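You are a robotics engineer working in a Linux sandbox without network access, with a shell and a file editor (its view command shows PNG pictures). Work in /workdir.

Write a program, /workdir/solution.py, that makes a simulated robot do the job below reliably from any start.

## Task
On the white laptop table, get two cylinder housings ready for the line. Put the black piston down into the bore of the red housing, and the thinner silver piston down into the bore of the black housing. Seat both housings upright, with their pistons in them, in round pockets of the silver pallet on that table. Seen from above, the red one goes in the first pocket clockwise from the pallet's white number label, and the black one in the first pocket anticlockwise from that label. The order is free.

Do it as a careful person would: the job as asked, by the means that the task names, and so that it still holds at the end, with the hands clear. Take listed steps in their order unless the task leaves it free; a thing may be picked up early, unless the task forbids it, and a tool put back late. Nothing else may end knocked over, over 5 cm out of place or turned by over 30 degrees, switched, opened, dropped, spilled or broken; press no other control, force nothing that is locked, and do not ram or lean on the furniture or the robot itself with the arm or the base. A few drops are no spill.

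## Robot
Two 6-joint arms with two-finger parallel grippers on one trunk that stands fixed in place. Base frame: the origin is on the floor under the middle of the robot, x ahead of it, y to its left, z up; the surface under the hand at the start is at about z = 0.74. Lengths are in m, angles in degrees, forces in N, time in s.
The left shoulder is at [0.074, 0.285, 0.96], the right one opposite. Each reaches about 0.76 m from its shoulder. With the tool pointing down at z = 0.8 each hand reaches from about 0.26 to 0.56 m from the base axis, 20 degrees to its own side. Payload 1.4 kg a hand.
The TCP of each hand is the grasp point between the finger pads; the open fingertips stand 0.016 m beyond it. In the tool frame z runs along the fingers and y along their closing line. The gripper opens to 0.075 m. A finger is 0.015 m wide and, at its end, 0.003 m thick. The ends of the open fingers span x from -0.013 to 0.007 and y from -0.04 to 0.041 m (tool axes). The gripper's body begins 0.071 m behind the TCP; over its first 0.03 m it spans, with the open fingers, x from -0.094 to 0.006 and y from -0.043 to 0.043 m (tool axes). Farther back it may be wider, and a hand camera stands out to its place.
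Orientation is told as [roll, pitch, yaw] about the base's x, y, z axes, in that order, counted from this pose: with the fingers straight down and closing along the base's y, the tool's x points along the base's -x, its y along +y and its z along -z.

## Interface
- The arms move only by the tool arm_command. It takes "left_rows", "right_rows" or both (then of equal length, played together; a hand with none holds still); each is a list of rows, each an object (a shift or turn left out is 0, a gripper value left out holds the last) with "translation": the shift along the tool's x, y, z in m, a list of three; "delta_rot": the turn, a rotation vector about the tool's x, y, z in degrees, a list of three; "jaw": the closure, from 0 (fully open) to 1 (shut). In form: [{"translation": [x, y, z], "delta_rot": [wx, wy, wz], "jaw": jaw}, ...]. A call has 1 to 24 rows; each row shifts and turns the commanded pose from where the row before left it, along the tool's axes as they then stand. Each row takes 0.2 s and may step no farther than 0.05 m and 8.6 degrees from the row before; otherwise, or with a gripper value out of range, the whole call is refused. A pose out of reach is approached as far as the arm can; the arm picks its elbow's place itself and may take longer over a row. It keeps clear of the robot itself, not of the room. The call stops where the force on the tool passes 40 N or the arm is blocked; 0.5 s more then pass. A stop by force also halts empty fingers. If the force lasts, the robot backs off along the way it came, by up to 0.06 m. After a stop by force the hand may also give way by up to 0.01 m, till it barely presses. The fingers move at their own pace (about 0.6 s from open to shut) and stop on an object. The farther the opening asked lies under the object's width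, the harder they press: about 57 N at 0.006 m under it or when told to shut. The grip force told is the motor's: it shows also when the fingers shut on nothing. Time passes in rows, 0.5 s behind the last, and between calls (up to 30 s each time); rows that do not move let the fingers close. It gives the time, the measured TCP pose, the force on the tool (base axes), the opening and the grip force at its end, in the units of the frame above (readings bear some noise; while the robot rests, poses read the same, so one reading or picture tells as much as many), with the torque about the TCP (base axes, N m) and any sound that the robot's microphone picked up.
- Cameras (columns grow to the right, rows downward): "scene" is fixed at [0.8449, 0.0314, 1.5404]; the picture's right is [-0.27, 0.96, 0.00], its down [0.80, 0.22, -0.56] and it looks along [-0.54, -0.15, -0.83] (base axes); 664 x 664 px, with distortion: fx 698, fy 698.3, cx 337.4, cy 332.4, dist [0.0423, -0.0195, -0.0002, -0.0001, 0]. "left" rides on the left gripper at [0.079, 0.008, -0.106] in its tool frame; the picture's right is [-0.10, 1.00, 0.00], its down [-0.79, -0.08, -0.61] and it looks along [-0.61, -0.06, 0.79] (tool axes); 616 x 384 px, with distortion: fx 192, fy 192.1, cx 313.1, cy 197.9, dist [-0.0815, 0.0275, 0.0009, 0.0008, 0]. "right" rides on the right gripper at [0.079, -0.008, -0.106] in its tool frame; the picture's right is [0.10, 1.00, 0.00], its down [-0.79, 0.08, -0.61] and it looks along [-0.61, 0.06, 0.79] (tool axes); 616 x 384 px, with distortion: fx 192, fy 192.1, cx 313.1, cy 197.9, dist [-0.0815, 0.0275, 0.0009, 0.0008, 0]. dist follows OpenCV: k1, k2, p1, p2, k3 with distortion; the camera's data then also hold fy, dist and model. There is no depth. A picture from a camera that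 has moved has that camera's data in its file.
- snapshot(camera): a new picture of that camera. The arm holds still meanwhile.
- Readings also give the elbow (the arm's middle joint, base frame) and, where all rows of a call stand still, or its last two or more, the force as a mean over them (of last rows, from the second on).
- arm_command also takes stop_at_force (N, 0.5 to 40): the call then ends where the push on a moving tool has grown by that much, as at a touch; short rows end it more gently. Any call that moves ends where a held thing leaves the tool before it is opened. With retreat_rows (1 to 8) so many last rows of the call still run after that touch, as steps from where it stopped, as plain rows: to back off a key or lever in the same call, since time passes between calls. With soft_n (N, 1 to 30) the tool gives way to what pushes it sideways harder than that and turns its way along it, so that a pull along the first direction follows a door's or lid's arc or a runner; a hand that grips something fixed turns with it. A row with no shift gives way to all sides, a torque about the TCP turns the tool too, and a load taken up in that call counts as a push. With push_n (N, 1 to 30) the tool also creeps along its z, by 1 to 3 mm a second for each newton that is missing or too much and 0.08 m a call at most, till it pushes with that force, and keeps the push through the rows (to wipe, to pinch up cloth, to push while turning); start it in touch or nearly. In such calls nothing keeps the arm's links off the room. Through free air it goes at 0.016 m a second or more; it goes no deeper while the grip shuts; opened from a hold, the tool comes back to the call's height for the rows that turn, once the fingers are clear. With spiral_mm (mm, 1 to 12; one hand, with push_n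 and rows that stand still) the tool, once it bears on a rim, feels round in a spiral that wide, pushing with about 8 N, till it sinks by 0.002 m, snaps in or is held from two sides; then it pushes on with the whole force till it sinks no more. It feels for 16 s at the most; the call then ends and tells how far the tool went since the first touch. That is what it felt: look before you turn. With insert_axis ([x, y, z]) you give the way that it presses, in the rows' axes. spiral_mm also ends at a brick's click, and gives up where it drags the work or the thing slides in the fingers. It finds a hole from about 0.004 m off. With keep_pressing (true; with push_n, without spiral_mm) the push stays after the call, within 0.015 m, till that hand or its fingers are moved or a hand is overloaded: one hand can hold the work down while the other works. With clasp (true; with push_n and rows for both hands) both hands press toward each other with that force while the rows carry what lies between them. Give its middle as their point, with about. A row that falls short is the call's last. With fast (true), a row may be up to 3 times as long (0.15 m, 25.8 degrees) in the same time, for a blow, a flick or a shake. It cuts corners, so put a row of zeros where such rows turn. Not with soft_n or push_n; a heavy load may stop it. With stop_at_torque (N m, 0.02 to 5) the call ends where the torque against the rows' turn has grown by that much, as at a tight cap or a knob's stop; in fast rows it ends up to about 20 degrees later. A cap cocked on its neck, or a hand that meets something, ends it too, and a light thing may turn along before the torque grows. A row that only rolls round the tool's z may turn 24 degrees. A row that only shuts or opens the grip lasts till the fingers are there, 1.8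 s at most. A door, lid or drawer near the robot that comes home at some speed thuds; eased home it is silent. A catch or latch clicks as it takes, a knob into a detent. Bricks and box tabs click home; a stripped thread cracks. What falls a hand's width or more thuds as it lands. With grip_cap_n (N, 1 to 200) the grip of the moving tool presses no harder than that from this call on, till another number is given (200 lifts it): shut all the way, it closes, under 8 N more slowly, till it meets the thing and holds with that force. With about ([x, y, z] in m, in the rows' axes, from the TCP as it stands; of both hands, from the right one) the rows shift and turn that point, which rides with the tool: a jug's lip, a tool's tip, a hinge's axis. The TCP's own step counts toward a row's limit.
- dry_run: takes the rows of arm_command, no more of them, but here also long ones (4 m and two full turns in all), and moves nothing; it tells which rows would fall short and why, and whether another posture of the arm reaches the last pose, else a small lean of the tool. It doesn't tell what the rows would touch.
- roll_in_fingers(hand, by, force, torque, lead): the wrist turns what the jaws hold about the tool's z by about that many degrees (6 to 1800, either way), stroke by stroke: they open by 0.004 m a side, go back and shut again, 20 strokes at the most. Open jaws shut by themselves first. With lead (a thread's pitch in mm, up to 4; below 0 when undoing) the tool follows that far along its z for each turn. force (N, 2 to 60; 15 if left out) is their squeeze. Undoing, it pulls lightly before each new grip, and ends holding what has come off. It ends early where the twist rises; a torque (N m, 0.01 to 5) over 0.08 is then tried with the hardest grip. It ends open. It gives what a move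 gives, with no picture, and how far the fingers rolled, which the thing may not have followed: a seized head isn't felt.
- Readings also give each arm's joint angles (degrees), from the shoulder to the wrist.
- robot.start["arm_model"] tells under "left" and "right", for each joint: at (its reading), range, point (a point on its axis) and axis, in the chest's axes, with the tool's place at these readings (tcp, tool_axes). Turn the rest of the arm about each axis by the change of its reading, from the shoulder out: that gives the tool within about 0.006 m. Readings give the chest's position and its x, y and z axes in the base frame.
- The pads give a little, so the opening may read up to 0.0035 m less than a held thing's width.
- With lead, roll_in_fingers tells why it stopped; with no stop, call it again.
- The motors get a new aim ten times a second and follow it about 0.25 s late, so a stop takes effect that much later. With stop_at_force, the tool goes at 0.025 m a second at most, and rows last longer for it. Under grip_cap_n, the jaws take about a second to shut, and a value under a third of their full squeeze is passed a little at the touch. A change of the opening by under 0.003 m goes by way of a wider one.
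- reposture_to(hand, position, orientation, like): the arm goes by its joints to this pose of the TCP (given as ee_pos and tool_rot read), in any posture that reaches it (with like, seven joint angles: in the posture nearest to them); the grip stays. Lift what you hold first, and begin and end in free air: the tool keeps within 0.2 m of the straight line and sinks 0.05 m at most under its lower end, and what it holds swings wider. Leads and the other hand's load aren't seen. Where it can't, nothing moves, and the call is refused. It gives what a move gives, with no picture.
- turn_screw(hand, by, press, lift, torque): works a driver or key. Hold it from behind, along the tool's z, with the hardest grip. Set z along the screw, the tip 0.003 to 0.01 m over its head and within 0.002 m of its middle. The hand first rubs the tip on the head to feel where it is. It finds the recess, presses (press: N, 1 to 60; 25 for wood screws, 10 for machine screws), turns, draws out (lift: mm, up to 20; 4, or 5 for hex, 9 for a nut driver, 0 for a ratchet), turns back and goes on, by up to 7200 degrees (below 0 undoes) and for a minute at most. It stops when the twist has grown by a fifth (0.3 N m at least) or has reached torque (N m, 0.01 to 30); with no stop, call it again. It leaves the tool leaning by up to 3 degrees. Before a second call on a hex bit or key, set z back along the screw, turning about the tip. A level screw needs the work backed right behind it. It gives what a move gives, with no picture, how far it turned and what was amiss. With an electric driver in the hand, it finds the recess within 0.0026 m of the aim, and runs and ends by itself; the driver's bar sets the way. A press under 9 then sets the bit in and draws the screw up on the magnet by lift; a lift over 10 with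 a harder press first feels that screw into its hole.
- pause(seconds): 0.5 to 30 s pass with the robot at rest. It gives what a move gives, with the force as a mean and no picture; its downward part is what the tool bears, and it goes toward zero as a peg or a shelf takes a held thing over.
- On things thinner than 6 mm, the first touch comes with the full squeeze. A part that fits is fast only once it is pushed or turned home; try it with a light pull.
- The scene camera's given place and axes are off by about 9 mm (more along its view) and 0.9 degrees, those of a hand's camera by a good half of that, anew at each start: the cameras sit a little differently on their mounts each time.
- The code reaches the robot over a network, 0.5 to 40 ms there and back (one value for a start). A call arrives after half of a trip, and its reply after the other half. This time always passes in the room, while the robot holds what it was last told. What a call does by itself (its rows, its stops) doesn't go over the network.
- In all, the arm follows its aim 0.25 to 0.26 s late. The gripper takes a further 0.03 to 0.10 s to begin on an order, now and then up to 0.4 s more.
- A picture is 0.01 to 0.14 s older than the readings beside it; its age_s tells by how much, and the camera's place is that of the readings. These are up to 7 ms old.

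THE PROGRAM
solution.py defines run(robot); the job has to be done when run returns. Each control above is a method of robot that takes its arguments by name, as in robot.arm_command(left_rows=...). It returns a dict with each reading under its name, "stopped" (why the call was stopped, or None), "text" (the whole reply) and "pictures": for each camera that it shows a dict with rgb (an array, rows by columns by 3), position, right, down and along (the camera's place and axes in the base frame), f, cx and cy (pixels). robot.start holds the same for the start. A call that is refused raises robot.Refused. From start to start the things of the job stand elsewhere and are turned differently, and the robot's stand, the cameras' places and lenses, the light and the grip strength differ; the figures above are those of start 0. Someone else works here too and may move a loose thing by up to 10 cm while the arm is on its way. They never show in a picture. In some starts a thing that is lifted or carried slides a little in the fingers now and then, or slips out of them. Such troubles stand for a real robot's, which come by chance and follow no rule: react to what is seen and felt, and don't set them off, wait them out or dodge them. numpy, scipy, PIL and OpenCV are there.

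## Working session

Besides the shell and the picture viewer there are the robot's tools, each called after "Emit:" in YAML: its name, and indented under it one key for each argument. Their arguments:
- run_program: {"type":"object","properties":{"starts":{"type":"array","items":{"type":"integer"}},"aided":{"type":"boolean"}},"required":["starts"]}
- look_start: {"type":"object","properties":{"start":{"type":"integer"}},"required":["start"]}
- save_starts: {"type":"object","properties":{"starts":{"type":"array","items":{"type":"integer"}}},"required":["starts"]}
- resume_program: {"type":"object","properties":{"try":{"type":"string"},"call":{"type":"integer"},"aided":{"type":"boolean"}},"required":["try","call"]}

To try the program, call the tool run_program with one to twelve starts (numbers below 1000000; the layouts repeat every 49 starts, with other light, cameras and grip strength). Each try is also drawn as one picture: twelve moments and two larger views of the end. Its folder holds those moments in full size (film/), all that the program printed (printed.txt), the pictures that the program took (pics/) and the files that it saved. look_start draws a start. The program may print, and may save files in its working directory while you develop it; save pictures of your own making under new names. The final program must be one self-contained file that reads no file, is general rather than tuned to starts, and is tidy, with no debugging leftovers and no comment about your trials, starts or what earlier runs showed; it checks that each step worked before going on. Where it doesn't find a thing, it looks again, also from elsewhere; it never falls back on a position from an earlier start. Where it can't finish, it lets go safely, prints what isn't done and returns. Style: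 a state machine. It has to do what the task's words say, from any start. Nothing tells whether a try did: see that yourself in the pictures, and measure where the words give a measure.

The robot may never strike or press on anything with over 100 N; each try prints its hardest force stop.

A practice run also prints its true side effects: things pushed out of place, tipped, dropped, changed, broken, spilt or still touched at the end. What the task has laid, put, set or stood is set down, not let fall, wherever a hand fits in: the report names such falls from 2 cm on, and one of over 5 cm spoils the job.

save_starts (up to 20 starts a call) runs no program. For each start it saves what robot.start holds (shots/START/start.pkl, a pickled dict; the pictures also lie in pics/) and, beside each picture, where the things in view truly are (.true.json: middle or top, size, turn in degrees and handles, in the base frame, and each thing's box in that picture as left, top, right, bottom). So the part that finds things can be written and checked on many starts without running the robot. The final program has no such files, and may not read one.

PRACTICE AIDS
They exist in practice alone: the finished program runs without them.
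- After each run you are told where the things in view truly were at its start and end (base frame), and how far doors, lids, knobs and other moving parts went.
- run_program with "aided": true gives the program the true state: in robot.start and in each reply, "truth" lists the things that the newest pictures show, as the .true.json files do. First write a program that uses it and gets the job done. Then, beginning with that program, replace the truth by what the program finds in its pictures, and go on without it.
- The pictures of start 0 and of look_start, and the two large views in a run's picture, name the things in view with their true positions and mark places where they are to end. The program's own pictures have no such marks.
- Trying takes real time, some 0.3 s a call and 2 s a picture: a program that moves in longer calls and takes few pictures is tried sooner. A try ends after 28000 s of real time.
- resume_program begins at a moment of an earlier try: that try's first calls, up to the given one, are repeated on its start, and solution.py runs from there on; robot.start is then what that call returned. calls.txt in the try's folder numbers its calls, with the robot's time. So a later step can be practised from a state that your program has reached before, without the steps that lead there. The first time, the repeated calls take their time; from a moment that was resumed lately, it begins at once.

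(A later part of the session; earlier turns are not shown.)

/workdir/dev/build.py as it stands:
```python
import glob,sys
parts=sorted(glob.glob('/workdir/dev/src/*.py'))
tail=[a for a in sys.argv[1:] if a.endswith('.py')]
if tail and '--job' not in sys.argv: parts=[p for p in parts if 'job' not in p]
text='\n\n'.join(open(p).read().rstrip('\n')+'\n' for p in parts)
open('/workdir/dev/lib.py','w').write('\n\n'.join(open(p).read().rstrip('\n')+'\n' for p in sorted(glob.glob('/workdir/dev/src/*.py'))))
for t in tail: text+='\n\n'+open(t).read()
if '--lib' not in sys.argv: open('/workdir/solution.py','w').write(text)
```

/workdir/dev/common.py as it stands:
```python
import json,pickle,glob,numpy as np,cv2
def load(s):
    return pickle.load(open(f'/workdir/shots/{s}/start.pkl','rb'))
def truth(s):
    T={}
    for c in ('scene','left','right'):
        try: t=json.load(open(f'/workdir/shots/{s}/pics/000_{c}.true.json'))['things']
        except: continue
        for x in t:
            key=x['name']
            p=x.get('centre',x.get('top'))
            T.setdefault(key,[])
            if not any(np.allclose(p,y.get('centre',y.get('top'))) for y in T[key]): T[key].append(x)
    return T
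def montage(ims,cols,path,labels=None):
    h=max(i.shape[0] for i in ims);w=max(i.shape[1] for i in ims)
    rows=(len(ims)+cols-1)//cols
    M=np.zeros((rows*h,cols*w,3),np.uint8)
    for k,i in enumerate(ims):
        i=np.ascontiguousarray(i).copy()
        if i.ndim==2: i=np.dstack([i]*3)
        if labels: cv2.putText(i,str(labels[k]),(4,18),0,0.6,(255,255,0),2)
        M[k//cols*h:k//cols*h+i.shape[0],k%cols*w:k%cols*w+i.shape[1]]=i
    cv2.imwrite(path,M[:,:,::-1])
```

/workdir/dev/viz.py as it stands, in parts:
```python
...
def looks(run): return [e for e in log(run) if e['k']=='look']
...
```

```bash
cd /workdir/dev/src; cat 70_job.py; cat ../dbg.py ../brief.sh ../viz.py
```

```text
# ---------------------------------------------------------------- the job

JOB = (RED_HOUSING, BLACK_HOUSING, BLACK_PISTON, SILVER_PISTON)
PARKED = np.array([30, -25, 95, 70, 0, 0]) * DEG
CALIBRATION_LOOKS = ((0.27, 0, 0), (0.21, 25, 30), (0.17, 5, -20), (0.24, 35, -30), (0.2, -10, 40), (0.3, 15, 0))   # distance, lean, roll
LOOKOUTS = np.array([[90, -70], [110, 80], [300, 40], [120, 300], [310, 260], [260, -200], [-120, 330]]) * MM      # in the cell's frame
APPROACH = ((60 * MM, 25 * MM), (28 * MM, 8 * MM), (0, 4 * MM))     # stand-off, and how far around to seek the part
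HOVER = np.array([0, 20 * MM, 0])
IN_PLANE = (SWING, WRIST_YAW, ROLL)                                  # the joints that rest during a slide
VISITS_A_PART = {"search": 24, "grip": 8, "recover": 8, None: 16}
MOST_STATES = 600


class Job:
    """The state machine: each state is a method that returns the next state, or None at the end."""

    def __init__(self, robot):
        self.robot, self.world = robot, World()
        self.arms = [Arm(robot, side) for side in ("right", "left")]
        self.scene_pose = None
        self.part = self.grasp = self.hold = self.step = None
        self.visits, self.outlooks = Counter(), Counter()
        self.confirmed, self.given_up = set(), set()
        self.margin = 20 * MM

    def run(self):
        state = self.survey
        for _ in range(MOST_STATES):
            name = state.__name__
            self.visits[name, self.part] += 1
            if self.visits[name, self.part] > VISITS_A_PART.get(name, VISITS_A_PART[None]) and self.part not in self.given_up:
                state = self.give_up
            try:
                state = state()
            except Interrupted as reason:
                print(f"{name}: {reason}")
                state = self.recover
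            if state is None:
                break
        self.finish()

    # ------------------------------------------------------------ means that the states share

    @property
    def planner(self):
        return Planner(self.arm, self.world)

    @property
    def observer(self):
        return Observer(self.arm, self.world)

    @property
    def load(self):
        return np.zeros((0, 4)) if self.hold is None else load_spheres(self.part, self.hold)

    @property
    def held(self):
        return [] if self.hold is None else [(self.part, self.arm.tool @ self.hold)]

    @property
    def detour(self):
        """What it costs to set the part down for a new grip; more with each time."""
        return DETOUR_COST * (1 + self.visits["put_aside", self.part])

    def has_part(self):
        return -4.5 * MM < self.arm.width - 2 * self.part.cylinders[-1][0] < 3 * MM

    def go(self, goal):
        margin = self.margin if self.arm.calibrated else 45 * MM
        postures = self.planner.way(goal, margin, self.load)
        if postures is None:
            raise Interrupted("no clear way")
        self.arm.travel(postures, 0.6)

    def go_to_see(self, place, distance, lean, roll=0.0):
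        """Take the hand's camera to where it sees a place; whether there is such a posture."""
        margin = self.margin if self.arm.calibrated else 45 * MM
        posture = self.planner.viewpoint(place, distance, lean, roll, margin, self.load)
        if posture is not None:
            self.go(posture)
        return posture is not None

    def park(self):
        self.go(parked(self.arm) + self.arm.offsets[:6])

    def scene_view(self):
        picture = self.robot.snapshot(camera="scene")["pictures"]["scene"]
        return View(picture, camera_pose(picture) if self.scene_pose is None else self.scene_pose)

    def next_outlook(self, thing, place):
        """One more view in which to seek a thing, each time from somewhere else, with the square to search in it."""
        turn_number = self.outlooks[thing] % (3 + len(LOOKOUTS))
        self.outlooks[thing] += 1
        if turn_number == 2 or (turn_number < 2 and place is None):
            self.park()
            return self.scene_view(), carry(self.world.cell, Cell.work_middle), 0.45
        if turn_number > 2:
            place = carry(self.world.cell, [*LOOKOUTS[turn_number - 3], 0])
        if turn_number > 0:
            self.go_to_see(place, 0.22, 10 * DEG)
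        return self.arm.look().without(self.held), place, 0.14

    def let_go(self, pose):
        """Open the fingers, note where the part is left and lift the hand off it."""
        self.arm.set_opening(OPENING[self.part.kind])
        self.world.parts[self.part], self.hold = pose, None
        self.confirmed.clear()
        self.arm.move(shifted(self.arm.tool, 35 * MM * Z))

    # ------------------------------------------------------------ the states

    def survey(self):
        """Draw both arms back, then find the furniture, the pallet and the parts in the scene camera's picture."""
        for arm in self.arms:
            arm.travel([parked(arm)], 0.8)
        view = self.scene_view()
        fit = search_cell(view)
        if fit.support < 0.28:
            return self.survey
        middle = fit.pose @ frame(Cell.work_middle)
        self.world.cell = levelled(middle, TABLE_Z) @ frame(-Cell.work_middle)
        self.scene_pose = view.pose = levelled(middle, TABLE_Z) @ inverse(middle) @ view.pose
        centre = carry(self.world.cell, Cell.work_middle)
        fit = search_pallet(view, centre, 0.4)
        if fit.support > PALLET_SUPPORT:
            self.world.move_pallet(fit.pose)
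        for part in PARTS:
            discover(view, self.world, part, centre, 0.4)
        return self.choose

    def choose(self):
        """Take up the next part that can be taken: the housings first, the farther pocket before the nearer."""
        world = self.world
        if world.pallet is None:
            return self.find_pallet
        waiting = [part for part in JOB if part not in world.placed | self.given_up
                   and (part.kind == "housing" or world.housing_for[part] in world.placed)]
        for self.part in sorted(waiting, key=lambda part: (part.kind, -length(world.seat(part)[:2, 3] - self.arm.base[:2]))):
            if self.part not in world.parts:
                return self.search if self.arm.calibrated else self.calibrate
            if self.choose_arm():
                return self.approach if self.arm.calibrated else self.calibrate
        if waiting:
            return self.search if self.arm.calibrated else self.calibrate
        for self.part in JOB[::-1]:
            if self.part in world.placed - self.confirmed - self.given_up:
                return self.inspect
        return None

    def choose_arm(self):
        """Plan the grasp, with the other arm if that does much better; whether there is one."""
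        other, = (arm for arm in self.arms if arm is not self.arm)
        self.grasp = self.planner.grasp(self.part, self.detour)
        if self.grasp is None or self.grasp.cost > 4:
            grasp = Planner(other, self.world).grasp(self.part, self.detour)
            if grasp and (self.grasp is None or grasp.cost + 2 < self.grasp.cost):
                self.park()
                self.arm, self.grasp = other, grasp
        return self.grasp is not None

    def calibrate(self):
        """Learn how the camera sits on the hand from the fingers, and the joints' offsets from views of the pallet."""
        arm, pallet, mounted, looks = self.arm, self.world.pallet, False, 0
        arm.set_opening(FULL_OPEN)
        for distance, lean, roll in CALIBRATION_LOOKS:
            if not self.go_to_see(pallet[:3, 3], distance, lean * DEG, roll * DEG):
                continue
            view = arm.look()
            mounted = mounted or arm.find_mount(view)
            fit = search_pallet(view.without(self.world.on_pallet().items()), pallet[:3, 3], 0.06)
            if mounted and fit.support > PALLET_SUPPORT:
                arm.correct(view, fit, pallet, WHOLE_POSE, PALLET_NOISE)
                looks += 1
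            if looks == 3:
                arm.calibrated = True
                return self.choose
        self.outlooks[Pallet] = 2
        return self.find_pallet

    def find_pallet(self):
        """Look once more for the pallet, which is not where it was thought to be."""
        pallet = self.world.pallet
        self.outlooks[Pallet] = max(self.outlooks[Pallet], 1)
        view, centre, half = self.next_outlook(Pallet, None if pallet is None else pallet[:3, 3])
        fit = search_pallet(view, centre, half)
        if fit.support < PALLET_SUPPORT:
            return self.find_pallet
        self.world.move_pallet(fit.pose)
        return self.choose if self.hold is None else self.carry

    def search(self):
        """Look once more for a part that is not where it was thought to be."""
        pose = self.world.parts.get(self.part)
        view, centre, half = self.next_outlook(self.part, None if pose is None else self.part.middle(pose))
        return self.choose if discover(view, self.world, self.part, centre, half) else self.search

    def approach(self):
        """Bring the open fingers round the part, looking at it again at each stage."""
        arm, part, parts = self.arm, self.part, self.world.parts
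        planned = parts[part]
        self.go(arm.posture(self.grasp.tool(part, planned, APPROACH[0][0])))
        arm.set_opening(OPENING[part.kind])
        for stage, (back, half) in enumerate(APPROACH):
            (arm.move if stage else arm.settle)(self.grasp.tool(part, parts[part], back))
            view = arm.look()
            if not self.observer.part(view, part, half, anew=stage == 0):
                return self.search
            if stage == 0:
                self.observer.neighbours(view, part)
                if not self.planner.still_suits(self.grasp, part, planned):
                    return self.choose
        for _ in range(2):
            wanted = self.grasp.tool(part, parts[part])
            if length(wanted[:3, 3] - arm.tool[:3, 3]) > 2.5 * MM:
                arm.move(wanted, 0.15)
        return self.grip

    def grip(self):
        """Close the fingers; their opening tells whether they have the part."""
        arm, part = self.arm, self.part
        arm.set_opening(0)
        if not self.has_part():
            arm.set_opening(OPENING[part.kind])
            arm.move(shifted(arm.tool, APPROACH[0][0] * self.grasp.away))
            return self.choose
        self.hold = squared_up(part, inverse(arm.tool) @ self.world.parts.pop(part))
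        self.outlooks[part] = 0
        return self.lift

    def lift(self):
        self.arm.move(shifted(self.arm.tool, 50 * MM * self.grasp.away), 0.4)
        self.hold = self.observer.hold(self.arm.look(), self.part, self.hold)
        return self.carry

    def carry(self):
        """Take the part to just over its place, if it can be slid in as it is held."""
        if not self.has_part():
            return self.recover
        self.step = self.planner.onward(self.part, self.hold, self.detour)
        if not isinstance(self.step, Slide):
            return self.put_aside
        self.go(self.arm.posture(self.slide_tool(SLIDES[self.part.kind][0] + HOVER)))
        return self.align

    def slide_tool(self, step):
        return self.step.tool(self.hold, self.planner.entry(self.part), step)

    def align(self):
        """Come down to the start of the slide, looking at the held part and at its hole in the same pictures."""
        arm, part, first = self.arm, self.part, SLIDES[self.part.kind][0]
        for move, step in ((arm.settle, first + HOVER), (arm.move, first)):
            before = self.slide_tool(step)
            move(before)
            if not self.has_part():
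                return self.recover
            view = arm.look()
            self.hold = self.observer.hold(view, part, self.hold)
            if not self.observer.pallet(view, self.held):
                return self.find_pallet
            if part.kind == "piston" and not self.observer.housing_seated(view, self.world.housing_for[part], self.held):
                self.world.placed.discard(self.world.housing_for[part])
                return self.put_aside
            change = twist_between(before, self.slide_tool(step))
            if length(change[:3]) > 15 * MM or length(change[3:]) > 7 * DEG:
                return self.carry
        return self.insert

    def insert(self):
        """Slide the tilted part into its hole, set it straight and let go."""
        arm, part, entry = self.arm, self.part, self.planner.entry(self.part)
        arm.nudge(self.hold[:3, 3], entry, heading(self.step.plane + 90 * DEG))
        _, *sliding, home = (arm.posture(self.slide_tool(step)) for step in SLIDES[part.kind])
        arm.travel(sliding, 0.06, IN_PLANE)
        arm.travel([home], 0.2, IN_PLANE)
        if part.kind == "piston" and (arm.tool @ self.hold)[2, 3] > entry[2] - 4 * MM:
            arm.move(shifted(arm.tool, 25 * MM * Z), 0.2)
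            return self.align
        self.let_go(self.world.seat(part))
        return self.inspect

    def inspect(self):
        """Look at the part's pocket from above: the housing must be down in it, and the piston in the housing."""
        world, part = self.world, self.part
        housing = world.housing_for.get(part, part)
        for lean in (15, 35, 0):
            self.go_to_see(carry(world.seat(housing), 0.5 * housing.height * Z), 0.15, lean * DEG)
            view = self.arm.look()
            if not self.observer.pallet(view):
                world.placed.add(part)
                return self.find_pallet
            world.placed -= {part, housing}
            if self.observer.housing_seated(view, housing):
                world.placed.add(housing)
                if part == housing or self.observer.piston_seated(view, part):
                    world.placed.add(part)
                    world.parts[part] = world.parts[part] if part == housing else world.seat(part)
                    self.confirmed |= {part, housing}
                    return self.choose
        print(f"the {part if housing in world.placed else housing} is not seated")
        return self.search if housing in world.placed else self.choose

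    def put_aside(self):
        """Set the held part down on the table, where it can be gripped anew."""
        arm, part = self.arm, self.part
        down = self.planner.set_down(part, self.hold)
        if down is None:
            raise Interrupted("no room on the table")
        tool = down.pose @ inverse(self.hold)
        self.go(arm.posture(shifted(tool, 40 * MM * Z)))
        arm.settle(shifted(tool, 25 * MM * Z))
        arm.move(shifted(tool, -5 * MM * Z), 0.12)
        axis = Z if tilt_of(down.pose) < 45 * DEG else down.pose[:3, 2]
        self.let_go(part.resting(part.middle(down.pose), axis, TABLE_Z))
        return self.choose

    def recover(self):
        """After a move that ended early: see whether the part is still held, and keep farther off things."""
        if self.world.cell is None:
            return self.survey
        self.arm.play([{}, {}])
        if self.hold is None or self.has_part():
            self.margin = min(self.margin + 5 * MM, 35 * MM)
            return self.choose if self.hold is None else self.carry
        print(f"the {self.part} has slipped out")
        place = self.part.middle(self.arm.tool @ self.hold)
        self.let_go(self.part.resting(place, Z, self.world.floor_at(place) or TABLE_Z))
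        return self.search

    def give_up(self):
        """Leave the part, on the table if it is in the hand, and go on with the others."""
        self.given_up.add(self.part)
        if self.world.pallet is None or self.part is None:
            return None
        return self.choose if self.hold is None else self.put_aside

    def finish(self):
        """Let go of what is still held, draw the arm back and say what is not done."""
        for action in [self.put_aside] * (self.hold is not None) + [self.park] * (self.world.cell is not None):
            try:
                action()
            except Interrupted as reason:
                print(f"{action.__name__}: {reason}")
        for part in JOB:
            if part not in self.world.placed:
                print(f"Not done: the {part} is not in its place.")
        if self.world.placed.issuperset(JOB):
            print("Done: both housings are in their pockets, each with its piston.")


def parked(arm):
    return PARKED * [np.sign(arm.shoulder[1]), 1, 1, 1, 1, 1]


def run(robot):
    Job(robot).run()
# ---- debugging tail
import pickle, time
np.set_printoptions(precision=1, suppress=True, linewidth=200)
LOG, TEXT, CUR = [], open('log.txt', 'w'), dict(t=0, truth=None, job=None, state='')
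def say(*a): print(*a, file=TEXT, flush=True)
def keep(view, kind, **more):
    J = CUR['job']
    LOG.append(dict(k='look', n=sum(e['k'] == 'look' for e in LOG), kind=kind, state=CUR['state'], part=str(J.part), rgb=view.rgb.astype(np.uint8), t=CUR['t'],
                    view={k: x for k, x in vars(view).items() if k not in ('rgb', 'light', 'smoothed')}, parts={str(p): x for p, x in J.world.parts.items()},
                    pallet=J.world.pallet, cell=J.world.cell, hold=J.hold, truth=CUR['truth'], placed=[str(p) for p in J.world.placed], **more))
    say('    look', LOG[-1]['n'], kind)
class Spy:
    def __init__(s, robot): s.r = robot; s.start = robot.start; s.Refused = robot.Refused; s.calls = 0
    def __getattr__(s, name):
        def call(**k):
            r = getattr(s.r, name)(**k); s.calls += 1
            CUR['t'] = r.get('time_s', CUR['t']); CUR['truth'] = r.get('truth', CUR['truth']); CUR['reply'] = r
            if name == 'arm_command':
                side = 'left' if 'left_rows' in k else 'right'
                LOG.append(dict(k='cmd', call=s.calls, state=CUR['state'], rows=len(k[side + '_rows']), t=CUR['t'], f=r[side + '_contact_force'], pos=r[side + '_ee_pos'], w=r[side + '_width']))
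                if r['stopped'] or 'out of reach' in r['text'] or 'sound' in r['text']: say('    STOP/SOUND', r['stopped'], [l for l in r['text'].split('\n') if 'reach' in l or 'sound' in l], r[side + '_contact_force'])
            return r
        return call
def wrap(cls, name, after=None, before=None):
    f = getattr(cls, name)
    def g(self, *a, **k):
        b = before and before(self, *a, **k)
        r = f(self, *a, **k)
        if after: after(r, b, self, *a, **k)
        return r
    g.__name__ = name; setattr(cls, name, g)
wrap(Arm, 'look', lambda v, b, A: keep(v, A.side, read=A.read, width=A.width, mount=A.mount, offsets=A.offsets, tool=A.tool, doubt=A.doubt.copy(), shoulder=A.shoulder))
wrap(Job, 'scene_view', lambda v, b, J: keep(v, 'scene'))
def state_before(J, name):
    CUR['state'] = name; say(f"{CUR['t']:6.1f} c{J.robot.calls} {name} {J.part} {J.arm.side[0]} w{J.arm.width/MM:.1f} q{(J.arm.read/DEG).round()} cpu{time.process_time():.0f}")
    if name == 'approach':
        T = J.grasp.tool(J.part, J.world.parts[J.part]); ax = J.world.parts[J.part][:3, 2]
        say(f'    grasp cost {J.grasp.cost:.1f} lean {lean_of(ax@T[:3,:3])/DEG:.0f} skew {np.arcsin(ax@T[:3,1])/DEG:.0f} bite {J.grasp.bite/MM:.0f} away {J.grasp.away} at {J.world.parts[J.part][:3,3]/MM} tilt {tilt_of(J.world.parts[J.part])/DEG:.0f}')
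    if name == 'grip': say('    grasp error (tool)', (J.arm.tool[:3, 3] - J.grasp.tool(J.part, J.world.parts[J.part])[:3, 3]) @ J.arm.tool[:3, :3] / MM)
    if name == 'insert': say(f'    slide cost {J.step.cost:.1f} tilt {J.step.tilt/DEG:.0f} off', off(J))
def off(J):
    u = heading(J.step.plane); return np.array([u, np.cross(Z, u), Z]) @ ((J.arm.tool @ J.hold)[:3, 3] - J.planner.entry(J.part)) / MM
for n in 'survey choose calibrate find_pallet search approach grip lift carry align insert inspect put_aside recover give_up finish'.split():
    wrap(Job, n, before=functools.partial(state_before, name=n))
wrap(Arm, 'travel', lambda r, b, A, *a, **k: CUR['state'] == 'insert' and CUR['job'].hold is not None and say('    slid to', off(CUR['job']), CUR['reply'][A.side + '_contact_force']))
wrap(Arm, 'nudge', lambda r, b, A, *a: say('    nudged', off(CUR['job'])))
wrap(Arm, 'find_mount', lambda r, b, A, v: say('    mount', r, A.mount[:3, 3] / MM))
wrap(Arm, 'correct', lambda r, b, A, v, fit, truth, known, noise: say(f'    correct sup {fit.support:.2f} ev {fit.evidence:.0f} dev', (twist_between(fit.pose, truth) * np.r_[[1e3] * 3, [57.3] * 3])[known], 'offs', A.offsets * np.r_[[57.3] * 6, 1e3, 1e3]))
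wrap(Observer, 'pallet', lambda r, b, O, *a: say('    pallet', r, 'moved', (twist_between(b, O.world.pallet) * np.r_[[1e3] * 3, [57.3] * 3])[[0, 1, 5]]), lambda O, *a: O.world.pallet)
wrap(Observer, 'part', lambda r, b, O, v, p, *a, **k: say('    part', r, 'moved', (O.world.parts[p][:3, 3] - b[:3, 3]) / MM, f'tilt {tilt_of(O.world.parts[p])/DEG:.0f}'), lambda O, v, p, *a, **k: O.world.parts[p])
wrap(Observer, 'hold', lambda r, b, O, v, p, h: say('    hold', r[:3, 3] / MM, f'lean {lean_of(r[:3,2])/DEG:.1f} change', (r[:3, 3] - h[:3, 3]) / MM, f'{(lean_of(r[:3,2])-lean_of(h[:3,2]))/DEG:.1f}', 'KEPT' if r is h else ''))
wrap(Observer, 'housing_seated', lambda r, b, O, v, p, *a: say('    housing', r, (O.world.parts[p][:3, 3] - O.world.seat(p)[:3, 3]) / MM, f'tilt {tilt_of(O.world.parts[p])/DEG:.1f}'))
wrap(Observer, 'piston_seated', lambda r, b, O, v, p: say('    piston', r, CUR['shift']))
def spy_fn(name, after):
    f = globals()[name]
    def g(*a, **k):
        r = f(*a, **k); after(r, *a, **k); return r
    globals()[name] = g
spy_fn('best_shift', lambda r, v, sh, g, s: isinstance(sh, RodEnd) and CUR.update(shift=((r[0][:3, 3] - g[:3, 3]) / MM, round(float(r[1]), 1))))
spy_fn('fit_part', lambda r, v, p, g, *a, **k: CUR['state'] not in ('survey', 'search') and say(f'      fit {p} x{len(g)}', r and f'sup {r.support:.2f} seen {r.seen:.2f} ev {r.evidence:.0f} z {r.pose[2,3]/MM:.1f} tilt {tilt_of(r.pose)/DEG:.1f}'))
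spy_fn('discover', lambda r, v, W, p, *a: say('    discover', p, r, r and W.parts[p][:3, 3] / MM, r and round(tilt_of(W.parts[p]) / DEG)))
spy_fn('search_pallet', lambda r, *a: say(f'    search_pallet {r.support:.2f}', r.pose[:3, 3] / MM, round(bearing(r.pose[:3, 0]) / DEG)))
def run(robot):
    J = CUR['job'] = Job(Spy(robot))
    try: J.run()
    except Exception:
        import traceback; say(traceback.format_exc()); raise
    finally: pickle.dump(LOG, open('log.pkl', 'wb'))
#!/bin/bash
# brief.sh run [from] [to] : states and outcomes only
grep -v -E "^    (look|correct|pallet True|mount|search_pallet)|^      fit" /workdir/runs/$1/log.txt | sed -n "${2:-1},${3:-400}p" | sed -E 's/ cpu[0-9]+//; s/ +/ /g' | cut -c1-130
from lib import *
from common import montage,load,truth
import pickle
np.set_printoptions(precision=2,suppress=True,linewidth=200)
def show(view,items,size=300,pad=8,gain=None,box=None):
    U=[];W=[]
    for shape,pose in items:
        e=shape.outline(carry(inverse(pose),view.eye));P,uv,n=in_picture(view,e,pose)
        off,st=nearest_steps(view.light@shape.channel,uv,n,e[:,9],1.5)
        U.append(uv);W.append(np.where(view.shows(uv),st**2/(st**2+shape.faint**2)/(1+(off/.375)**2),-1))
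    uv=np.vstack(U);w=np.concatenate(W)
    c=(uv.min(0)+uv.max(0))/2;h=(uv.max(0)-uv.min(0)).max()/2+pad
    if box: c,h=np.array(box[:2]),box[2]
    z=size/(2*h);lo=c-h
    im=cv2.warpAffine(view.rgb,np.float32([[z,0,-lo[0]*z],[0,z,-lo[1]*z]]),(size,size),flags=cv2.INTER_CUBIC).clip(0,255)
    im=(255*(im/255)**.6 if gain is None else np.clip(150+(im/(np.median(im.reshape(-1,3),0)+1)-1)*150*gain,0,255)).astype(np.uint8)
    for a,k in zip(uv,w): cv2.circle(im,tuple(((a-lo)*z*8).clip(-1e5,1e5).astype(int)),8,(0,255,0) if k>.3 else (255,0,0) if k>=0 else (0,0,255),-1,cv2.LINE_AA,3)
    return im

def view_of(e):
    v=View.__new__(View);vars(v).update(e['view']);v.rgb=e['rgb'].astype(np.float32);v.light=(v.rgb/255)**GAMMA;v.smoothed=functools.cache(lambda c:cv2.GaussianBlur(v.rgb@np.float32(c),(0,0),.8));return v
def log(run): return pickle.load(open(f'/workdir/runs/{run}/log.pkl','rb'))
NAMED={str(p):p for p in PARTS}
def looks(run): return [e for e in log(run) if e['k']=='look']
def tr(e,name,k=0):
    t=[t for t in e['truth'] if t['name']==name]
    return t[k] if len(t)>k else None
```

```bash
cd /workdir; bash dev/brief.sh 012_start26 1 150; ls runs/012_start26 runs/012_start26/film | head -40
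```

```text
 0.0 c0 survey None r w74.8 q[25. 5. 94. 81. -0. 25.]
 discover red housing True [ 499.4 -159.1 740. ] 0
 discover black housing True [ 465. -103. 740.] 0
 discover silver housing True [ 481. -335.3 740. ] 0
 discover black piston True [ 551.5 -147.2 740. ] 0
 discover silver piston True [ 542.1 -258.3 740. ] 0
 6.3 c3 choose None r w74.8 q[-30. -26. 95. 70. -0. -0.]
 6.3 c3 calibrate red housing r w74.8 q[-30. -26. 95. 70. -0. -0.]
 41.2 c12 choose red housing r w74.8 q[ 56. 52. 59. 57. -1. -15.]
 41.2 c12 approach red housing r w74.8 q[ 56. 52. 59. 57. -1. -15.]
 grasp cost 0.9 lean 15 skew 0 bite 6 away [0. 0. 1.] at [ 499.4 -159.1 740. ] tilt 0
 part True moved [-4.3 -2.5 0. ] tilt 0
 part True moved [0.3 1.5 0. ] tilt 0
 part True moved [-0.3 0.1 0. ] tilt 0
 56.4 c21 grip red housing r w58.1 q[18. 45. 91. 23. -1. 1.]
 grasp error (tool) [ 0. -0.2 -1.2]
 59.9 c24 lift red housing r w39.4 q[18. 45. 91. 23. -1. 2.]
 hold [ 1.9 0.3 26.4] lean 12.9 change [-2.2 0.3 -0.5] -2.3 
 61.4 c26 carry red housing r w39.4 q[18. 40. 88. 32. -1. 2.]
 66.0 c27 align red housing r w39.4 q[56. 47. 70. 36. -1. 2.]
 hold [ 1.7 0.4 26.9] lean 13.0 change [-0.3 0.1 0.5] 0.0 
 hold [ 1.4 0.3 27. ] lean 12.2 change [-0.2 -0. 0.1] -0.7 
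 70.3 c31 insert red housing r w39.4 q[56. 48. 73. 32. -1. 1.]
 slide cost 1.9 tilt -8 off [ 5.3 1.6 12.9]
 nudged [ 5.5 -0.2 14.9]
 slid to [2.1 0.7 3.6] [2.3, 3.6, 1.6]
 slid to [2.8 1. 2.4] [-1.5, -2.1, 1.9]
 84.9 c39 inspect red housing r w58.0 q[56. 56. 51. 53. -1. 1.]
 housing False [2.3 0.1 3.3] tilt 6.9
 housing False [3.7 2.1 1. ] tilt 7.6
 housing False [ 1. -0.1 3.5] tilt 4.1
 92.1 c45 choose red housing r w58.0 q[56. 60. 45. 53. -1. 1.]
 92.1 c45 approach red housing r w58.0 q[56. 60. 45. 53. -1. 1.]
 grasp cost 1.1 lean 20 skew 0 bite 6 away [-0. 0. 1.] at [363.7 128. 780.5] tilt 4
 part True moved [ 0.9 -3.2 -0.3] tilt 6
 part True moved [ 2.2 0.7 -2.1] tilt 7
 part True moved [-1.1 -1.4 0.5] tilt 8
 104.2 c54 grip red housing r w58.0 q[57. 47. 79. 25. 5. 15.]
 grasp error (tool) [-1.3 -0.3 -1.3]
 107.8 c57 lift red housing r w39.0 q[57. 47. 79. 25. 5. 15.]
 hold [ 2.5 0.3 26.1] lean 15.9 change [-2.1 0.3 0.3] -0.7 
 109.3 c59 carry red housing r w39.0 q[57. 43. 74. 33. 5. 15.]
 111.7 c60 align red housing r w39.0 q[56. 62. 40. 63. -1. 2.]
 hold [ 2.5 0.2 25.4] lean 14.5 change [-0. -0.1 -0.7] -1.4 
 hold [ 2.8 0.1 24.7] lean 14.2 change [ 0.3 -0.1 -0.7] -0.3 
 116.3 c64 insert red housing r w39.0 q[56. 68. 33. 66. -1. 2.]
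 slide cost 0.5 tilt 8 off [-15.5 -0.5 10. ]
 nudged [-16.2 -0.2 8.8]
 STOP/SOUND stopped in row 12 (right hand): the force on the tool passed its limit at 40 N (the readings are from after the stop);
 123.9 c67 recover red housing r w39.0 q[56. 72. 27. 70. -1. 2.]
 124.8 c68 carry red housing r w39.0 q[56. 73. 26. 70. -1. 2.]
 126.6 c69 align red housing r w39.0 q[56. 49. 68. 35. -1. 2.]
 hold [ 1.6 0.4 25. ] lean 10.6 change [-1.2 0.3 0.3] -3.6 
 hold [ 1.9 0.3 24.7] lean 10.7 change [ 0.2 -0.1 -0.4] 0.1 
 131.2 c73 insert red housing r w39.0 q[56. 49. 69. 35. -2. 2.]
 slide cost 2.4 tilt -8 off [ 8.4 1.3 19.9]
 nudged [14.6 -0.2 21.9]
 slid to [3.5 0.4 2.7] [5.3, 9.1, -0.2]
 slid to [4.7 0.7 2.7] [-5.5, -7.9, 0.7]
 145.3 c80 inspect red housing r w58.3 q[56. 58. 48. 54. -1. 1.]
 housing False [3.6 2.9 3.4] tilt 9.3
 housing False [4.4 3.7 1.8] tilt 9.1
 housing False [3.9 2.9 2.9] tilt 9.3
 152.5 c86 choose red housing r w58.3 q[56. 53. 52. 52. -1. 2.]
 152.5 c86 approach red housing r w58.3 q[56. 53. 52. 52. -1. 2.]
 grasp cost 1.3 lean 20 skew 0 bite 6 away [-0. 0. 1.] at [366.8 130.2 779.9] tilt 9
 part True moved [ 2.7 -1.8 -0.7] tilt 10
 part True moved [-5.2 -4.1 1. ] tilt 7
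 part True moved [ 0.1 1. -0.4] tilt 8
 163.4 c95 grip red housing r w58.3 q[58. 43. 87. 15. 7. 15.]
 grasp error (tool) [-0.4 -0.1 -0.3]
 166.9 c98 lift red housing r w39.1 q[58. 43. 87. 15. 7. 15.]
 hold [ 2.8 0.4 27.5] lean 20.2 change [-3.4 0.4 3.1] -1.3 
 168.4 c100 carry red housing r w39.1 q[58. 39. 82. 24. 7. 15.]
 170.9 c101 align red housing r w39.1 q[56. 54. 54. 52. -1. 2.]
 hold [ 2.6 0.5 27.3] lean 19.1 change [-0.1 0.1 -0.2] -1.1 
 hold [ 2.5 0.2 27.4] lean 19.1 change [-0.1 -0.3 0.1] -0.0 
 175.5 c105 insert red housing r w39.1 q[56. 58. 52. 51. -1. 2.]
 slide cost 0.2 tilt 8 off [-2.5 -0.7 13.7]
 nudged [-3.2 -0.1 13.8]
 slid to [ 3.5 -0.6 0.4] [-6.0, -7.3, 0.8]
 slid to [ 2.7 -1.3 -1.3] [3.5, 7.1, 0.8]
 187.3 c112 inspect red housing r w58.3 q[56. 48. 67. 39. -1. 2.]
 housing True [0.7 0.9 0.2] tilt 0.1
 188.5 c114 choose red housing r w58.3 q[56. 61. 44. 54. -2. 2.]
 188.5 c114 approach black housing r w58.3 q[56. 61. 44. 54. -2. 2.]
 grasp cost 0.8 lean -0 skew 0 bite 6 away [0. 0. 1.] at [ 458.5 -104.8 740. ] tilt 0
 part True moved [-5.2 -0.5 0. ] tilt 0
 part True moved [0.6 1.8 0. ] tilt 0
 part True moved [-0.8 0.5 0. ] tilt 0
 202.2 c124 grip black housing r w58.3 q[26. 56. 71. 47. -2. 8.]
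 grasp error (tool) [-1. 1. -0.9]
 205.5 c127 lift black housing r w39.1 q[26. 56. 70. 47. -2. 8.]
 hold [ 4.3 0.3 27.4] lean -1.1 change [-0.9 0.3 -0.8] -1.8 
 207.0 c129 carry black housing r w39.1 q[26. 52. 66. 55. -2. 8.]
 210.9 c130 align black housing r w39.1 q[60. 56. 55. 71. -1. 1.]
 hold [ 4.3 0.3 27.4] lean -1.5 change [-0.1 0. -0.1] -0.4 
 hold [ 4.4 0.3 27.3] lean -1.3 change [ 0.1 0. -0.1] 0.2 
 215.0 c134 insert black housing r w39.1 q[60. 57. 60. 68. -1. 1.]
 slide cost 0.4 tilt 8 off [-8.5 -1.8 8.6]
 nudged [-8.7 -1.1 6.2]
 slid to [ 0.8 -1.9 3.2] [-3.7, -6.8, 1.0]
 slid to [ 1.1 -2.6 0.3] [3.6, 6.9, 1.8]
 230.3 c143 inspect black housing r w58.0 q[60. 46. 71. 58. -1. 1.]
 housing True [ 0.7 -0.1 0.1] tilt 0.2
 231.9 c145 choose black housing r w58.0 q[61. 34. 93. 32. -1. 1.]
 231.9 c145 approach black piston r w58.0 q[61. 34. 93. 32. -1. 1.]
 grasp cost 0.0 lean 35 skew 0 bite 6 away [0. 0. 1.] at [ 547.4 -149. 740. ] tilt 0
 part True moved [-3.9 -2.5 0. ] tilt 0
 part True moved [-0.7 -1.2 0. ] tilt 0
 part True moved [0.5 0.8 0. ] tilt 0
 249.0 c156 grip black piston r w24.1 q[ 17. 42. 102. -5. -2. 1.]
 grasp error (tool) [-1.7 1.7 0.3]
 251.9 c159 lift black piston r w6.9 q[ 17. 42. 102. -5. -2. 1.]
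 hold [12.6 0.5 26.1] lean 33.5 change [-1.9 0.5 -0.5] -1.6 
 253.5 c161 carry black piston r w6.9 q[17. 35. 99. 5. -2. 1.]
 258.1 c162 align black piston r w6.9 q[56. 54. 50. 55. -1. 0.]
 hold [12.4 0.4 26.5] lean 33.9 change [-0.2 -0.1 0.4] 0.3 
 housing True [0.7 0.9 0.2] tilt 0.1
 hold [12.5 0.3 27. ] lean 36.4 change [ 0.1 -0.1 0.5] 2.6 
 housing True [0.6 0.8 0.1] tilt 0.1
 262.5 c166 insert black piston r w6.9 q[56. 56. 51. 53. -1. 1.]
 slide cost 0.0 tilt 20 off [-6.3 -3. 10.2]
 nudged [-9.6 -0.2 10.6]
 slid to [ 5.2 -0.1 1.4] [-5.8, -7.9, -0.3]
 slid to [ 7. -1. -0.7] [4.3, 5.9, 1.6]
 slid to [ 8.8 -1.7 25.2] [-1.1, 0.0, -1.7]
 277.0 c172 align black piston r w6.9 q[56. 39. 81. 23. -1. -0.]
 hold [12.1 0.4 26.8] lean 34.1 change [-0.3 0. -0.2] -2.3 
 housing True [0.6 0.5 0. ] tilt 0.1
 hold [12.2 0.5 27.1] lean 35.2 change [0.1 0.1 0.2] 1.1 
 housing True [0.6 0.5 0.1] tilt 0.1
 283.6 c176 insert black piston r w6.9 q[56. 55. 53. 51. -1. 1.]
 slide cost 0.0 tilt 20 off [-5.3 0.7 10.3]
 nudged [-4.9 -0.1 10.3]
 slid to [ 4.4 0.3 -4.3] [-4.0, -7.2, 0.1]
 slid to [ 0.9 -0.6 -10. ] [3.1, 6.2, -1.0]
 295.1 c182 inspect black piston r w24.1 q[56. 40. 78. 27. -0. 1.]
 housing True [0.9 0.7 0.1] tilt 0.1
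 piston True (array([ 0.5, 0.5, -3. ]), 11.4)
 296.6 c184 choose black piston r w24.1 q[56. 54. 51. 53. -1. 0.]
 296.6 c184 approach silver piston r w24.1 q[56. 54. 51. 53. -1. 0.]
 grasp cost 0.0 lean 35 skew 0 bite 6 away [0. 0. 1.] at [ 530. -263. 740.] tilt 0
 part True moved [-7.7 0. 0. ] tilt 0
 part True moved [-0.1 0.7 0. ] tilt 0
 part True moved [1.2 0.7 0. ] tilt 0
 314.8 c196 grip silver piston r w24.1 q[ 5. 37. 111. -9. -1. 1.]
 grasp error (tool) [-2.2 -0.1 1.5]
 317.9 c199 lift silver piston r w7.2 q[ 5. 37. 111. -9. -1. 1.]
 hold [15.2 0.6 24.2] lean 32.1 change [-0.9 0.6 -0.4] -3.0 
runs/012_start26:
calls.txt
film
film.png
log.pkl
log.txt
pics
printed.txt
solution.py

runs/012_start26/film:
00_0s.png
01_31s.png
02_59s.png
03_86s.png
04_109s.png
05_140s.png
06_178s.png
07_223s.png
08_281s.png
09_349s.png
10_444s.png
11_536s.png
```

```bash
cd /workdir; bash dev/brief.sh 012_start26 151 260 | cut -c1-110
```

```text
 319.5 c201 carry silver piston r w7.2 q[ 5. 31. 108. 1. -1. 1.]
 325.1 c202 align silver piston r w7.2 q[ 59. 32. 88. 42. -7. -10.]
 hold [16.9 0.5 22.2] lean 31.0 change [ 1.7 -0.1 -2. ] -1.1 
 housing True [0.6 0.1 0.1] tilt 0.2
 hold [21. 0.3 14.1] lean 27.1 change [ 4.1 -0.2 -8.1] -3.9 
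 housing False [-0.5 -0.5 0.2] tilt 9.0
 329.9 c206 put_aside silver piston r w7.2 q[ 59. 34. 92. 37. -8. -10.]
 343.8 c212 choose silver piston r w24.2 q[ 14. 27. 120. -11. -2. 0.]
 343.8 c212 approach black housing r w24.2 q[ 14. 27. 120. -11. -2. 0.]
 grasp cost 1.2 lean 5 skew 0 bite 6 away [-0. 0. 1.] at [271. 43.3 777.2] tilt 9
 part True moved [-0.4 4.9 2.5] tilt 3
 353.3 c217 choose black housing r w58.4 q[60. 45. 68. 64. -2. 5.]
 353.3 c217 approach black housing r w58.4 q[60. 45. 68. 64. -2. 5.]
 grasp cost 1.0 lean -0 skew -0 bite 6 away [ 0. -0. 1.] at [270.6 48.2 779.8] tilt 3
 part True moved [ 1.8 -0.9 -0.7] tilt 4
 part False moved [-0.7 -0.1 0. ] tilt 4
 363.0 c224 search black housing r w58.4 q[ 61. 41. 81. 50. -4. -20.]
 discover black housing True [272.6 44.4 808. ] 174
 363.0 c225 choose black housing r w58.4 q[ 61. 41. 81. 50. -4. -20.]
 363.0 c225 approach black housing r w58.4 q[ 61. 41. 81. 50. -4. -20.]
 grasp cost 14.4 lean -125 skew 0 bite 6 away [0. 0. 1.] at [272.6 44.4 808. ] tilt 174
 part True moved [-1. 2.1 -1.8] tilt 178
 379.6 c230 choose black housing r w58.4 q[ 45. 13. 139. -29. -43. -26.]
 379.6 c230 approach black housing r w58.4 q[ 45. 13. 139. -29. -43. -26.]
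 grasp cost 14.5 lean 140 skew -0 bite 6 away [0. 0. 1.] at [271.6 46.5 806.3] tilt 178
 part True moved [-1. 1.8 -2.5] tilt 178
 pallet False moved [0. 0. 0.]
 part True moved [-6.1 -2.7 3.5] tilt 176
 pallet False moved [0. 0. 0.]
 part True moved [-3.9 -2.2 1.1] tilt 173
 403.0 c240 grip black housing r w58.4 q[ 42. 60. 72. 63. -36. 58.]
 grasp error (tool) [ 0.7 1.3 -1.6]
 406.6 c243 lift black housing r w39.4 q[ 42. 59. 72. 63. -36. 58.]
 hold [7. 0.3 0.9] lean 143.9 change [-0.8 0.3 0.7] -0.2 
 408.1 c245 carry black housing r w39.4 q[ 42. 55. 69. 71. -36. 58.]
 408.1 c245 put_aside black housing r w39.4 q[ 42. 55. 69. 71. -36. 58.]
 423.4 c252 choose black housing r w58.4 q[ 15. 34. 119. -28. 29. 28.]
 423.4 c252 approach black housing r w58.4 q[ 15. 34. 119. -28. 29. 28.]
 grasp cost 14.5 lean 80 skew -0 bite 6 away [-0.1 -0.2 1. ] at [ 514.9 -252.9 759.9] tilt 90
 part False moved [0. 0. 0.] tilt 90
 437.3 c257 search black housing r w58.4 q[ -3. 71. 30. 71. -15. 21.]
 discover black housing True [ 553.9 -245.3 760. ] 90
 437.3 c258 choose black housing r w58.4 q[ -3. 71. 30. 71. -15. 21.]
 437.3 c258 approach black housing r w58.4 q[ -3. 71. 30. 71. -15. 21.]
 grasp cost 16.5 lean 85 skew -0 bite 6 away [-0.1 -0.3 1. ] at [ 553.9 -245.3 760. ] tilt 90
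 STOP/SOUND stopped in row 2 (right hand): the force on the tool passed its limit at 40 N (the readings are fr
 443.9 c259 recover black housing r w58.4 q[ -4. 72. 32. 67. -17. 21.]
 444.8 c260 choose black housing r w58.4 q[ -4. 73. 31. 70. -17. 21.]
 444.8 c260 approach black housing r w58.4 q[ -4. 73. 31. 70. -17. 21.]
 grasp cost 16.5 lean 85 skew -0 bite 6 away [-0.1 -0.3 1. ] at [ 553.9 -245.3 760. ] tilt 90
 STOP/SOUND stopped in row 3 (right hand): the force on the tool passed its limit at 40 N (the readings are fr
 451.2 c261 recover black housing r w58.4 q[ -4. 71. 33. 69. -18. 21.]
 452.1 c262 choose black housing r w58.4 q[ -4. 71. 33. 68. -18. 21.]
 452.1 c262 approach black housing r w58.4 q[ -4. 71. 33. 68. -18. 21.]
 grasp cost 16.5 lean 85 skew -0 bite 6 away [-0.1 -0.3 1. ] at [ 553.9 -245.3 760. ] tilt 90
 STOP/SOUND stopped in row 1 (right hand): the force on the tool passed its limit at 40 N (the readings are fr
 459.2 c264 recover black housing r w58.4 q[ -4. 71. 31. 68. -19. 21.]
 460.1 c265 choose black housing r w58.4 q[ -4. 71. 31. 68. -19. 21.]
 460.1 c265 approach black housing r w58.4 q[ -4. 71. 31. 68. -19. 21.]
 grasp cost 16.5 lean 85 skew -0 bite 6 away [-0.1 -0.3 1. ] at [ 553.9 -245.3 760. ] tilt 90
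 STOP/SOUND stopped in row 2 (right hand): the force on the tool passed its limit at 40 N (the readings are fr
 465.9 c266 recover black housing r w58.4 q[ -4. 71. 31. 68. -19. 21.]
 466.8 c267 choose black housing r w58.4 q[ -4. 72. 31. 69. -19. 21.]
 466.8 c267 approach black housing r w58.4 q[ -4. 72. 31. 69. -19. 21.]
 grasp cost 16.5 lean 85 skew -0 bite 6 away [-0.1 -0.3 1. ] at [ 553.9 -245.3 760. ] tilt 90
 STOP/SOUND stopped in row 2 (right hand): the force on the tool passed its limit at 40 N (the readings are fr
 473.0 c268 recover black housing r w58.4 q[ -4. 71. 31. 69. -19. 21.]
 473.9 c269 choose black housing r w58.4 q[ -4. 72. 31. 69. -19. 21.]
 473.9 c269 approach black housing r w58.4 q[ -4. 72. 31. 69. -19. 21.]
 grasp cost 16.5 lean 85 skew -0 bite 6 away [-0.1 -0.3 1. ] at [ 553.9 -245.3 760. ] tilt 90
 STOP/SOUND stopped in row 2 (right hand): the force on the tool passed its limit at 40 N (the readings are fr
 483.4 c270 recover black housing r w58.4 q[ -4. 73. 32. 69. -19. 21.]
 484.3 c271 choose black housing r w58.4 q[ -4. 74. 30. 69. -19. 21.]
 484.3 c271 approach black housing r w58.4 q[ -4. 74. 30. 69. -19. 21.]
 grasp cost 16.5 lean 85 skew -0 bite 6 away [-0.1 -0.3 1. ] at [ 553.9 -245.3 760. ] tilt 90
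 STOP/SOUND stopped in row 3 (right hand): the force on the tool passed its limit at 40 N (the readings are fr
 494.1 c272 recover black housing r w58.4 q[ -4. 72. 33. 66. -19. 21.]
 495.0 c273 choose black housing r w58.4 q[ -4. 73. 33. 68. -19. 21.]
 495.0 c273 approach black housing r w58.4 q[ -4. 73. 33. 68. -19. 21.]
 grasp cost 16.5 lean 85 skew -0 bite 6 away [-0.1 -0.3 1. ] at [ 553.9 -245.3 760. ] tilt 90
 STOP/SOUND stopped in row 3 (right hand): the force on the tool passed its limit at 40 N (the readings are fr
 507.3 c274 recover black housing r w58.4 q[ -4. 72. 30. 68. -19. 21.]
 508.2 c275 choose black housing r w58.4 q[ -4. 72. 31. 68. -19. 21.]
 508.2 c275 approach black housing r w58.4 q[ -4. 72. 31. 68. -19. 21.]
 grasp cost 16.5 lean 85 skew -0 bite 6 away [-0.1 -0.3 1. ] at [ 553.9 -245.3 760. ] tilt 90
 STOP/SOUND stopped in row 2 (right hand): the force on the tool passed its limit at 40 N (the readings are fr
 518.1 c276 give_up black housing r w58.4 q[ -4. 72. 31. 69. -19. 21.]
 518.1 c276 choose black housing r w58.4 q[ -4. 72. 31. 69. -19. 21.]
 518.1 c276 inspect black piston r w58.4 q[ -4. 72. 31. 69. -19. 21.]
 housing True [0.5 0.6 0.1] tilt 0.1
 piston True (array([ 0.5, 0.5, -2. ]), 10.2)
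 524.4 c279 choose black piston r w58.4 q[56. 53. 58. 49. 3. -1.]
 524.4 c279 finish red housing r w58.4 q[56. 53. 58. 49. 3. -1.]
```

View /workdir/runs/012_start26/film.png

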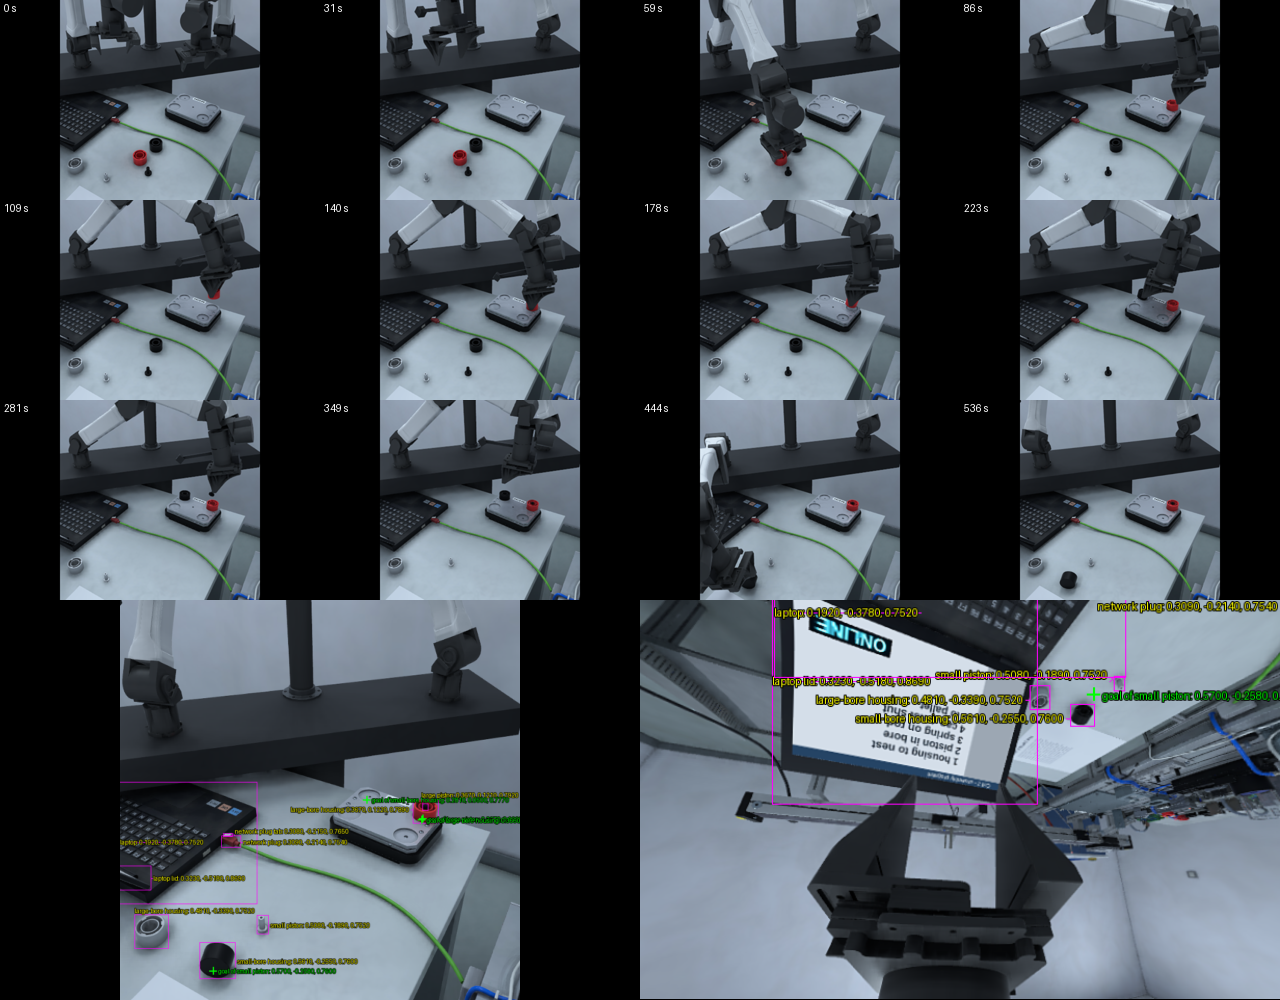

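```bash
cd /workdir/dev
python build.py --lib; cat > e1.py <<'E'
from viz import *
for run in ('012_start0','012_start2','012_start26','012_start35'):
    L=looks(run);print(run,len(L),Counter(e['state'] for e in L))
e=looks('012_start26')[12]
for t in e['truth']:
    print({k:v for k,v in t.items() if k!='box'})
E
OMP_NUM_THREADS=1 python e1.py | cut -c1-260
```

```text
012_start0 96 Counter({'approach': 28, 'search': 19, 'align': 15, 'find_pallet': 15, 'inspect': 8, 'lift': 7, 'calibrate': 3, 'survey': 1})
012_start2 74 Counter({'approach': 27, 'search': 22, 'align': 9, 'inspect': 7, 'lift': 5, 'calibrate': 3, 'survey': 1})
012_start26 65 Counter({'approach': 26, 'align': 16, 'inspect': 10, 'lift': 7, 'calibrate': 3, 'search': 2, 'survey': 1})
012_start35 131 Counter({'approach': 56, 'align': 31, 'lift': 15, 'inspect': 14, 'find_pallet': 7, 'search': 4, 'calibrate': 3, 'survey': 1})
{'name': 'large piston', 'centre': [0.552, -0.148, 0.752], 'size': [0.02, 0.019, 0.024], 'yaw': -54.0, 'tilt': 0, 'foot_top_z': [0.74, 0.764]}
{'name': 'housing red', 'top': [0.368, 0.122, 0.782], 'size': [0.021, 0.021], 'yaw': 97.0}
{'name': 'small piston', 'centre': [0.542, -0.261, 0.752], 'size': [0.016, 0.016, 0.024], 'yaw': 71.0, 'tilt': 0, 'foot_top_z': [0.74, 0.764]}
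{'name': 'housing black', 'top': [0.464, -0.105, 0.743], 'size': [0.017, 0.017], 'yaw': -106.0}
{'name': 'large-bore housing', 'centre': [0.367, 0.121, 0.792], 'size': [0.04, 0.04, 0.025], 'yaw': 87.0, 'tilt': 7, 'foot_top_z': [0.776, 0.807]}
{'name': 'fourth pocket of pallet 04', 'top': [0.366, 0.121, 0.777], 'size': [0.042, 0.042], 'yaw': 130.0}
{'name': 'small-bore housing', 'centre': [0.464, -0.105, 0.752], 'size': [0.04, 0.04, 0.025], 'yaw': -12.0, 'tilt': 0, 'foot_top_z': [0.74, 0.765]}
{'name': 'second pocket of pallet 04', 'top': [0.281, 0.05, 0.777], 'size': [0.042, 0.042], 'yaw': 130.0}
{'name': 'carrier pallet', 'centre': [0.345, 0.059, 0.76], 'size': [0.124, 0.177, 0.041], 'yaw': 130.0, 'tilt': 0, 'foot_top_z': [0.74, 0.781]}
{'name': 'network lead', 'centre': [0.479, -0.046, 0.745], 'corners': [[0.327, -0.198, 0.754], [0.668, 0.041, 0.75], [0.668, 0.041, 0.75], [0.327, -0.198, 0.754]], 'top_z': 0.754}
{'name': 'network plug tab', 'centre': [0.308, -0.215, 0.765], 'handles': [[0.311, -0.213, 0.768]], 'moves': 'turns', 'axis': [-0.68, 0.73, 0.0], 'pivot': [0.301, -0.221, 0.761], 'now': -0.0, 'shut_open': [0.0, 18.0]}
{'name': 'network plug', 'centre': [0.309, -0.214, 0.754], 'size': [0.046, 0.014, 0.012], 'yaw': -137.0, 'tilt': 0, 'foot_top_z': [0.748, 0.76]}
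{'name': 'teaching pin', 'centre': [0.758, 0.088, 0.805], 'size': [0.032, 0.032, 0.03], 'yaw': 135.0, 'tilt': 0, 'foot_top_z': [0.79, 0.82]}
{'name': 'air pressure knob', 'centre': [0.751, 0.126, 0.943], 'handles': [[0.751, 0.126, 0.945]], 'moves': 'turns', 'axis': [0.0, 0.0, -1.0], 'pivot': [0.751, 0.126, 0.927], 'now': 180.0, 'shut_open': [0.0, 240.0]}
```

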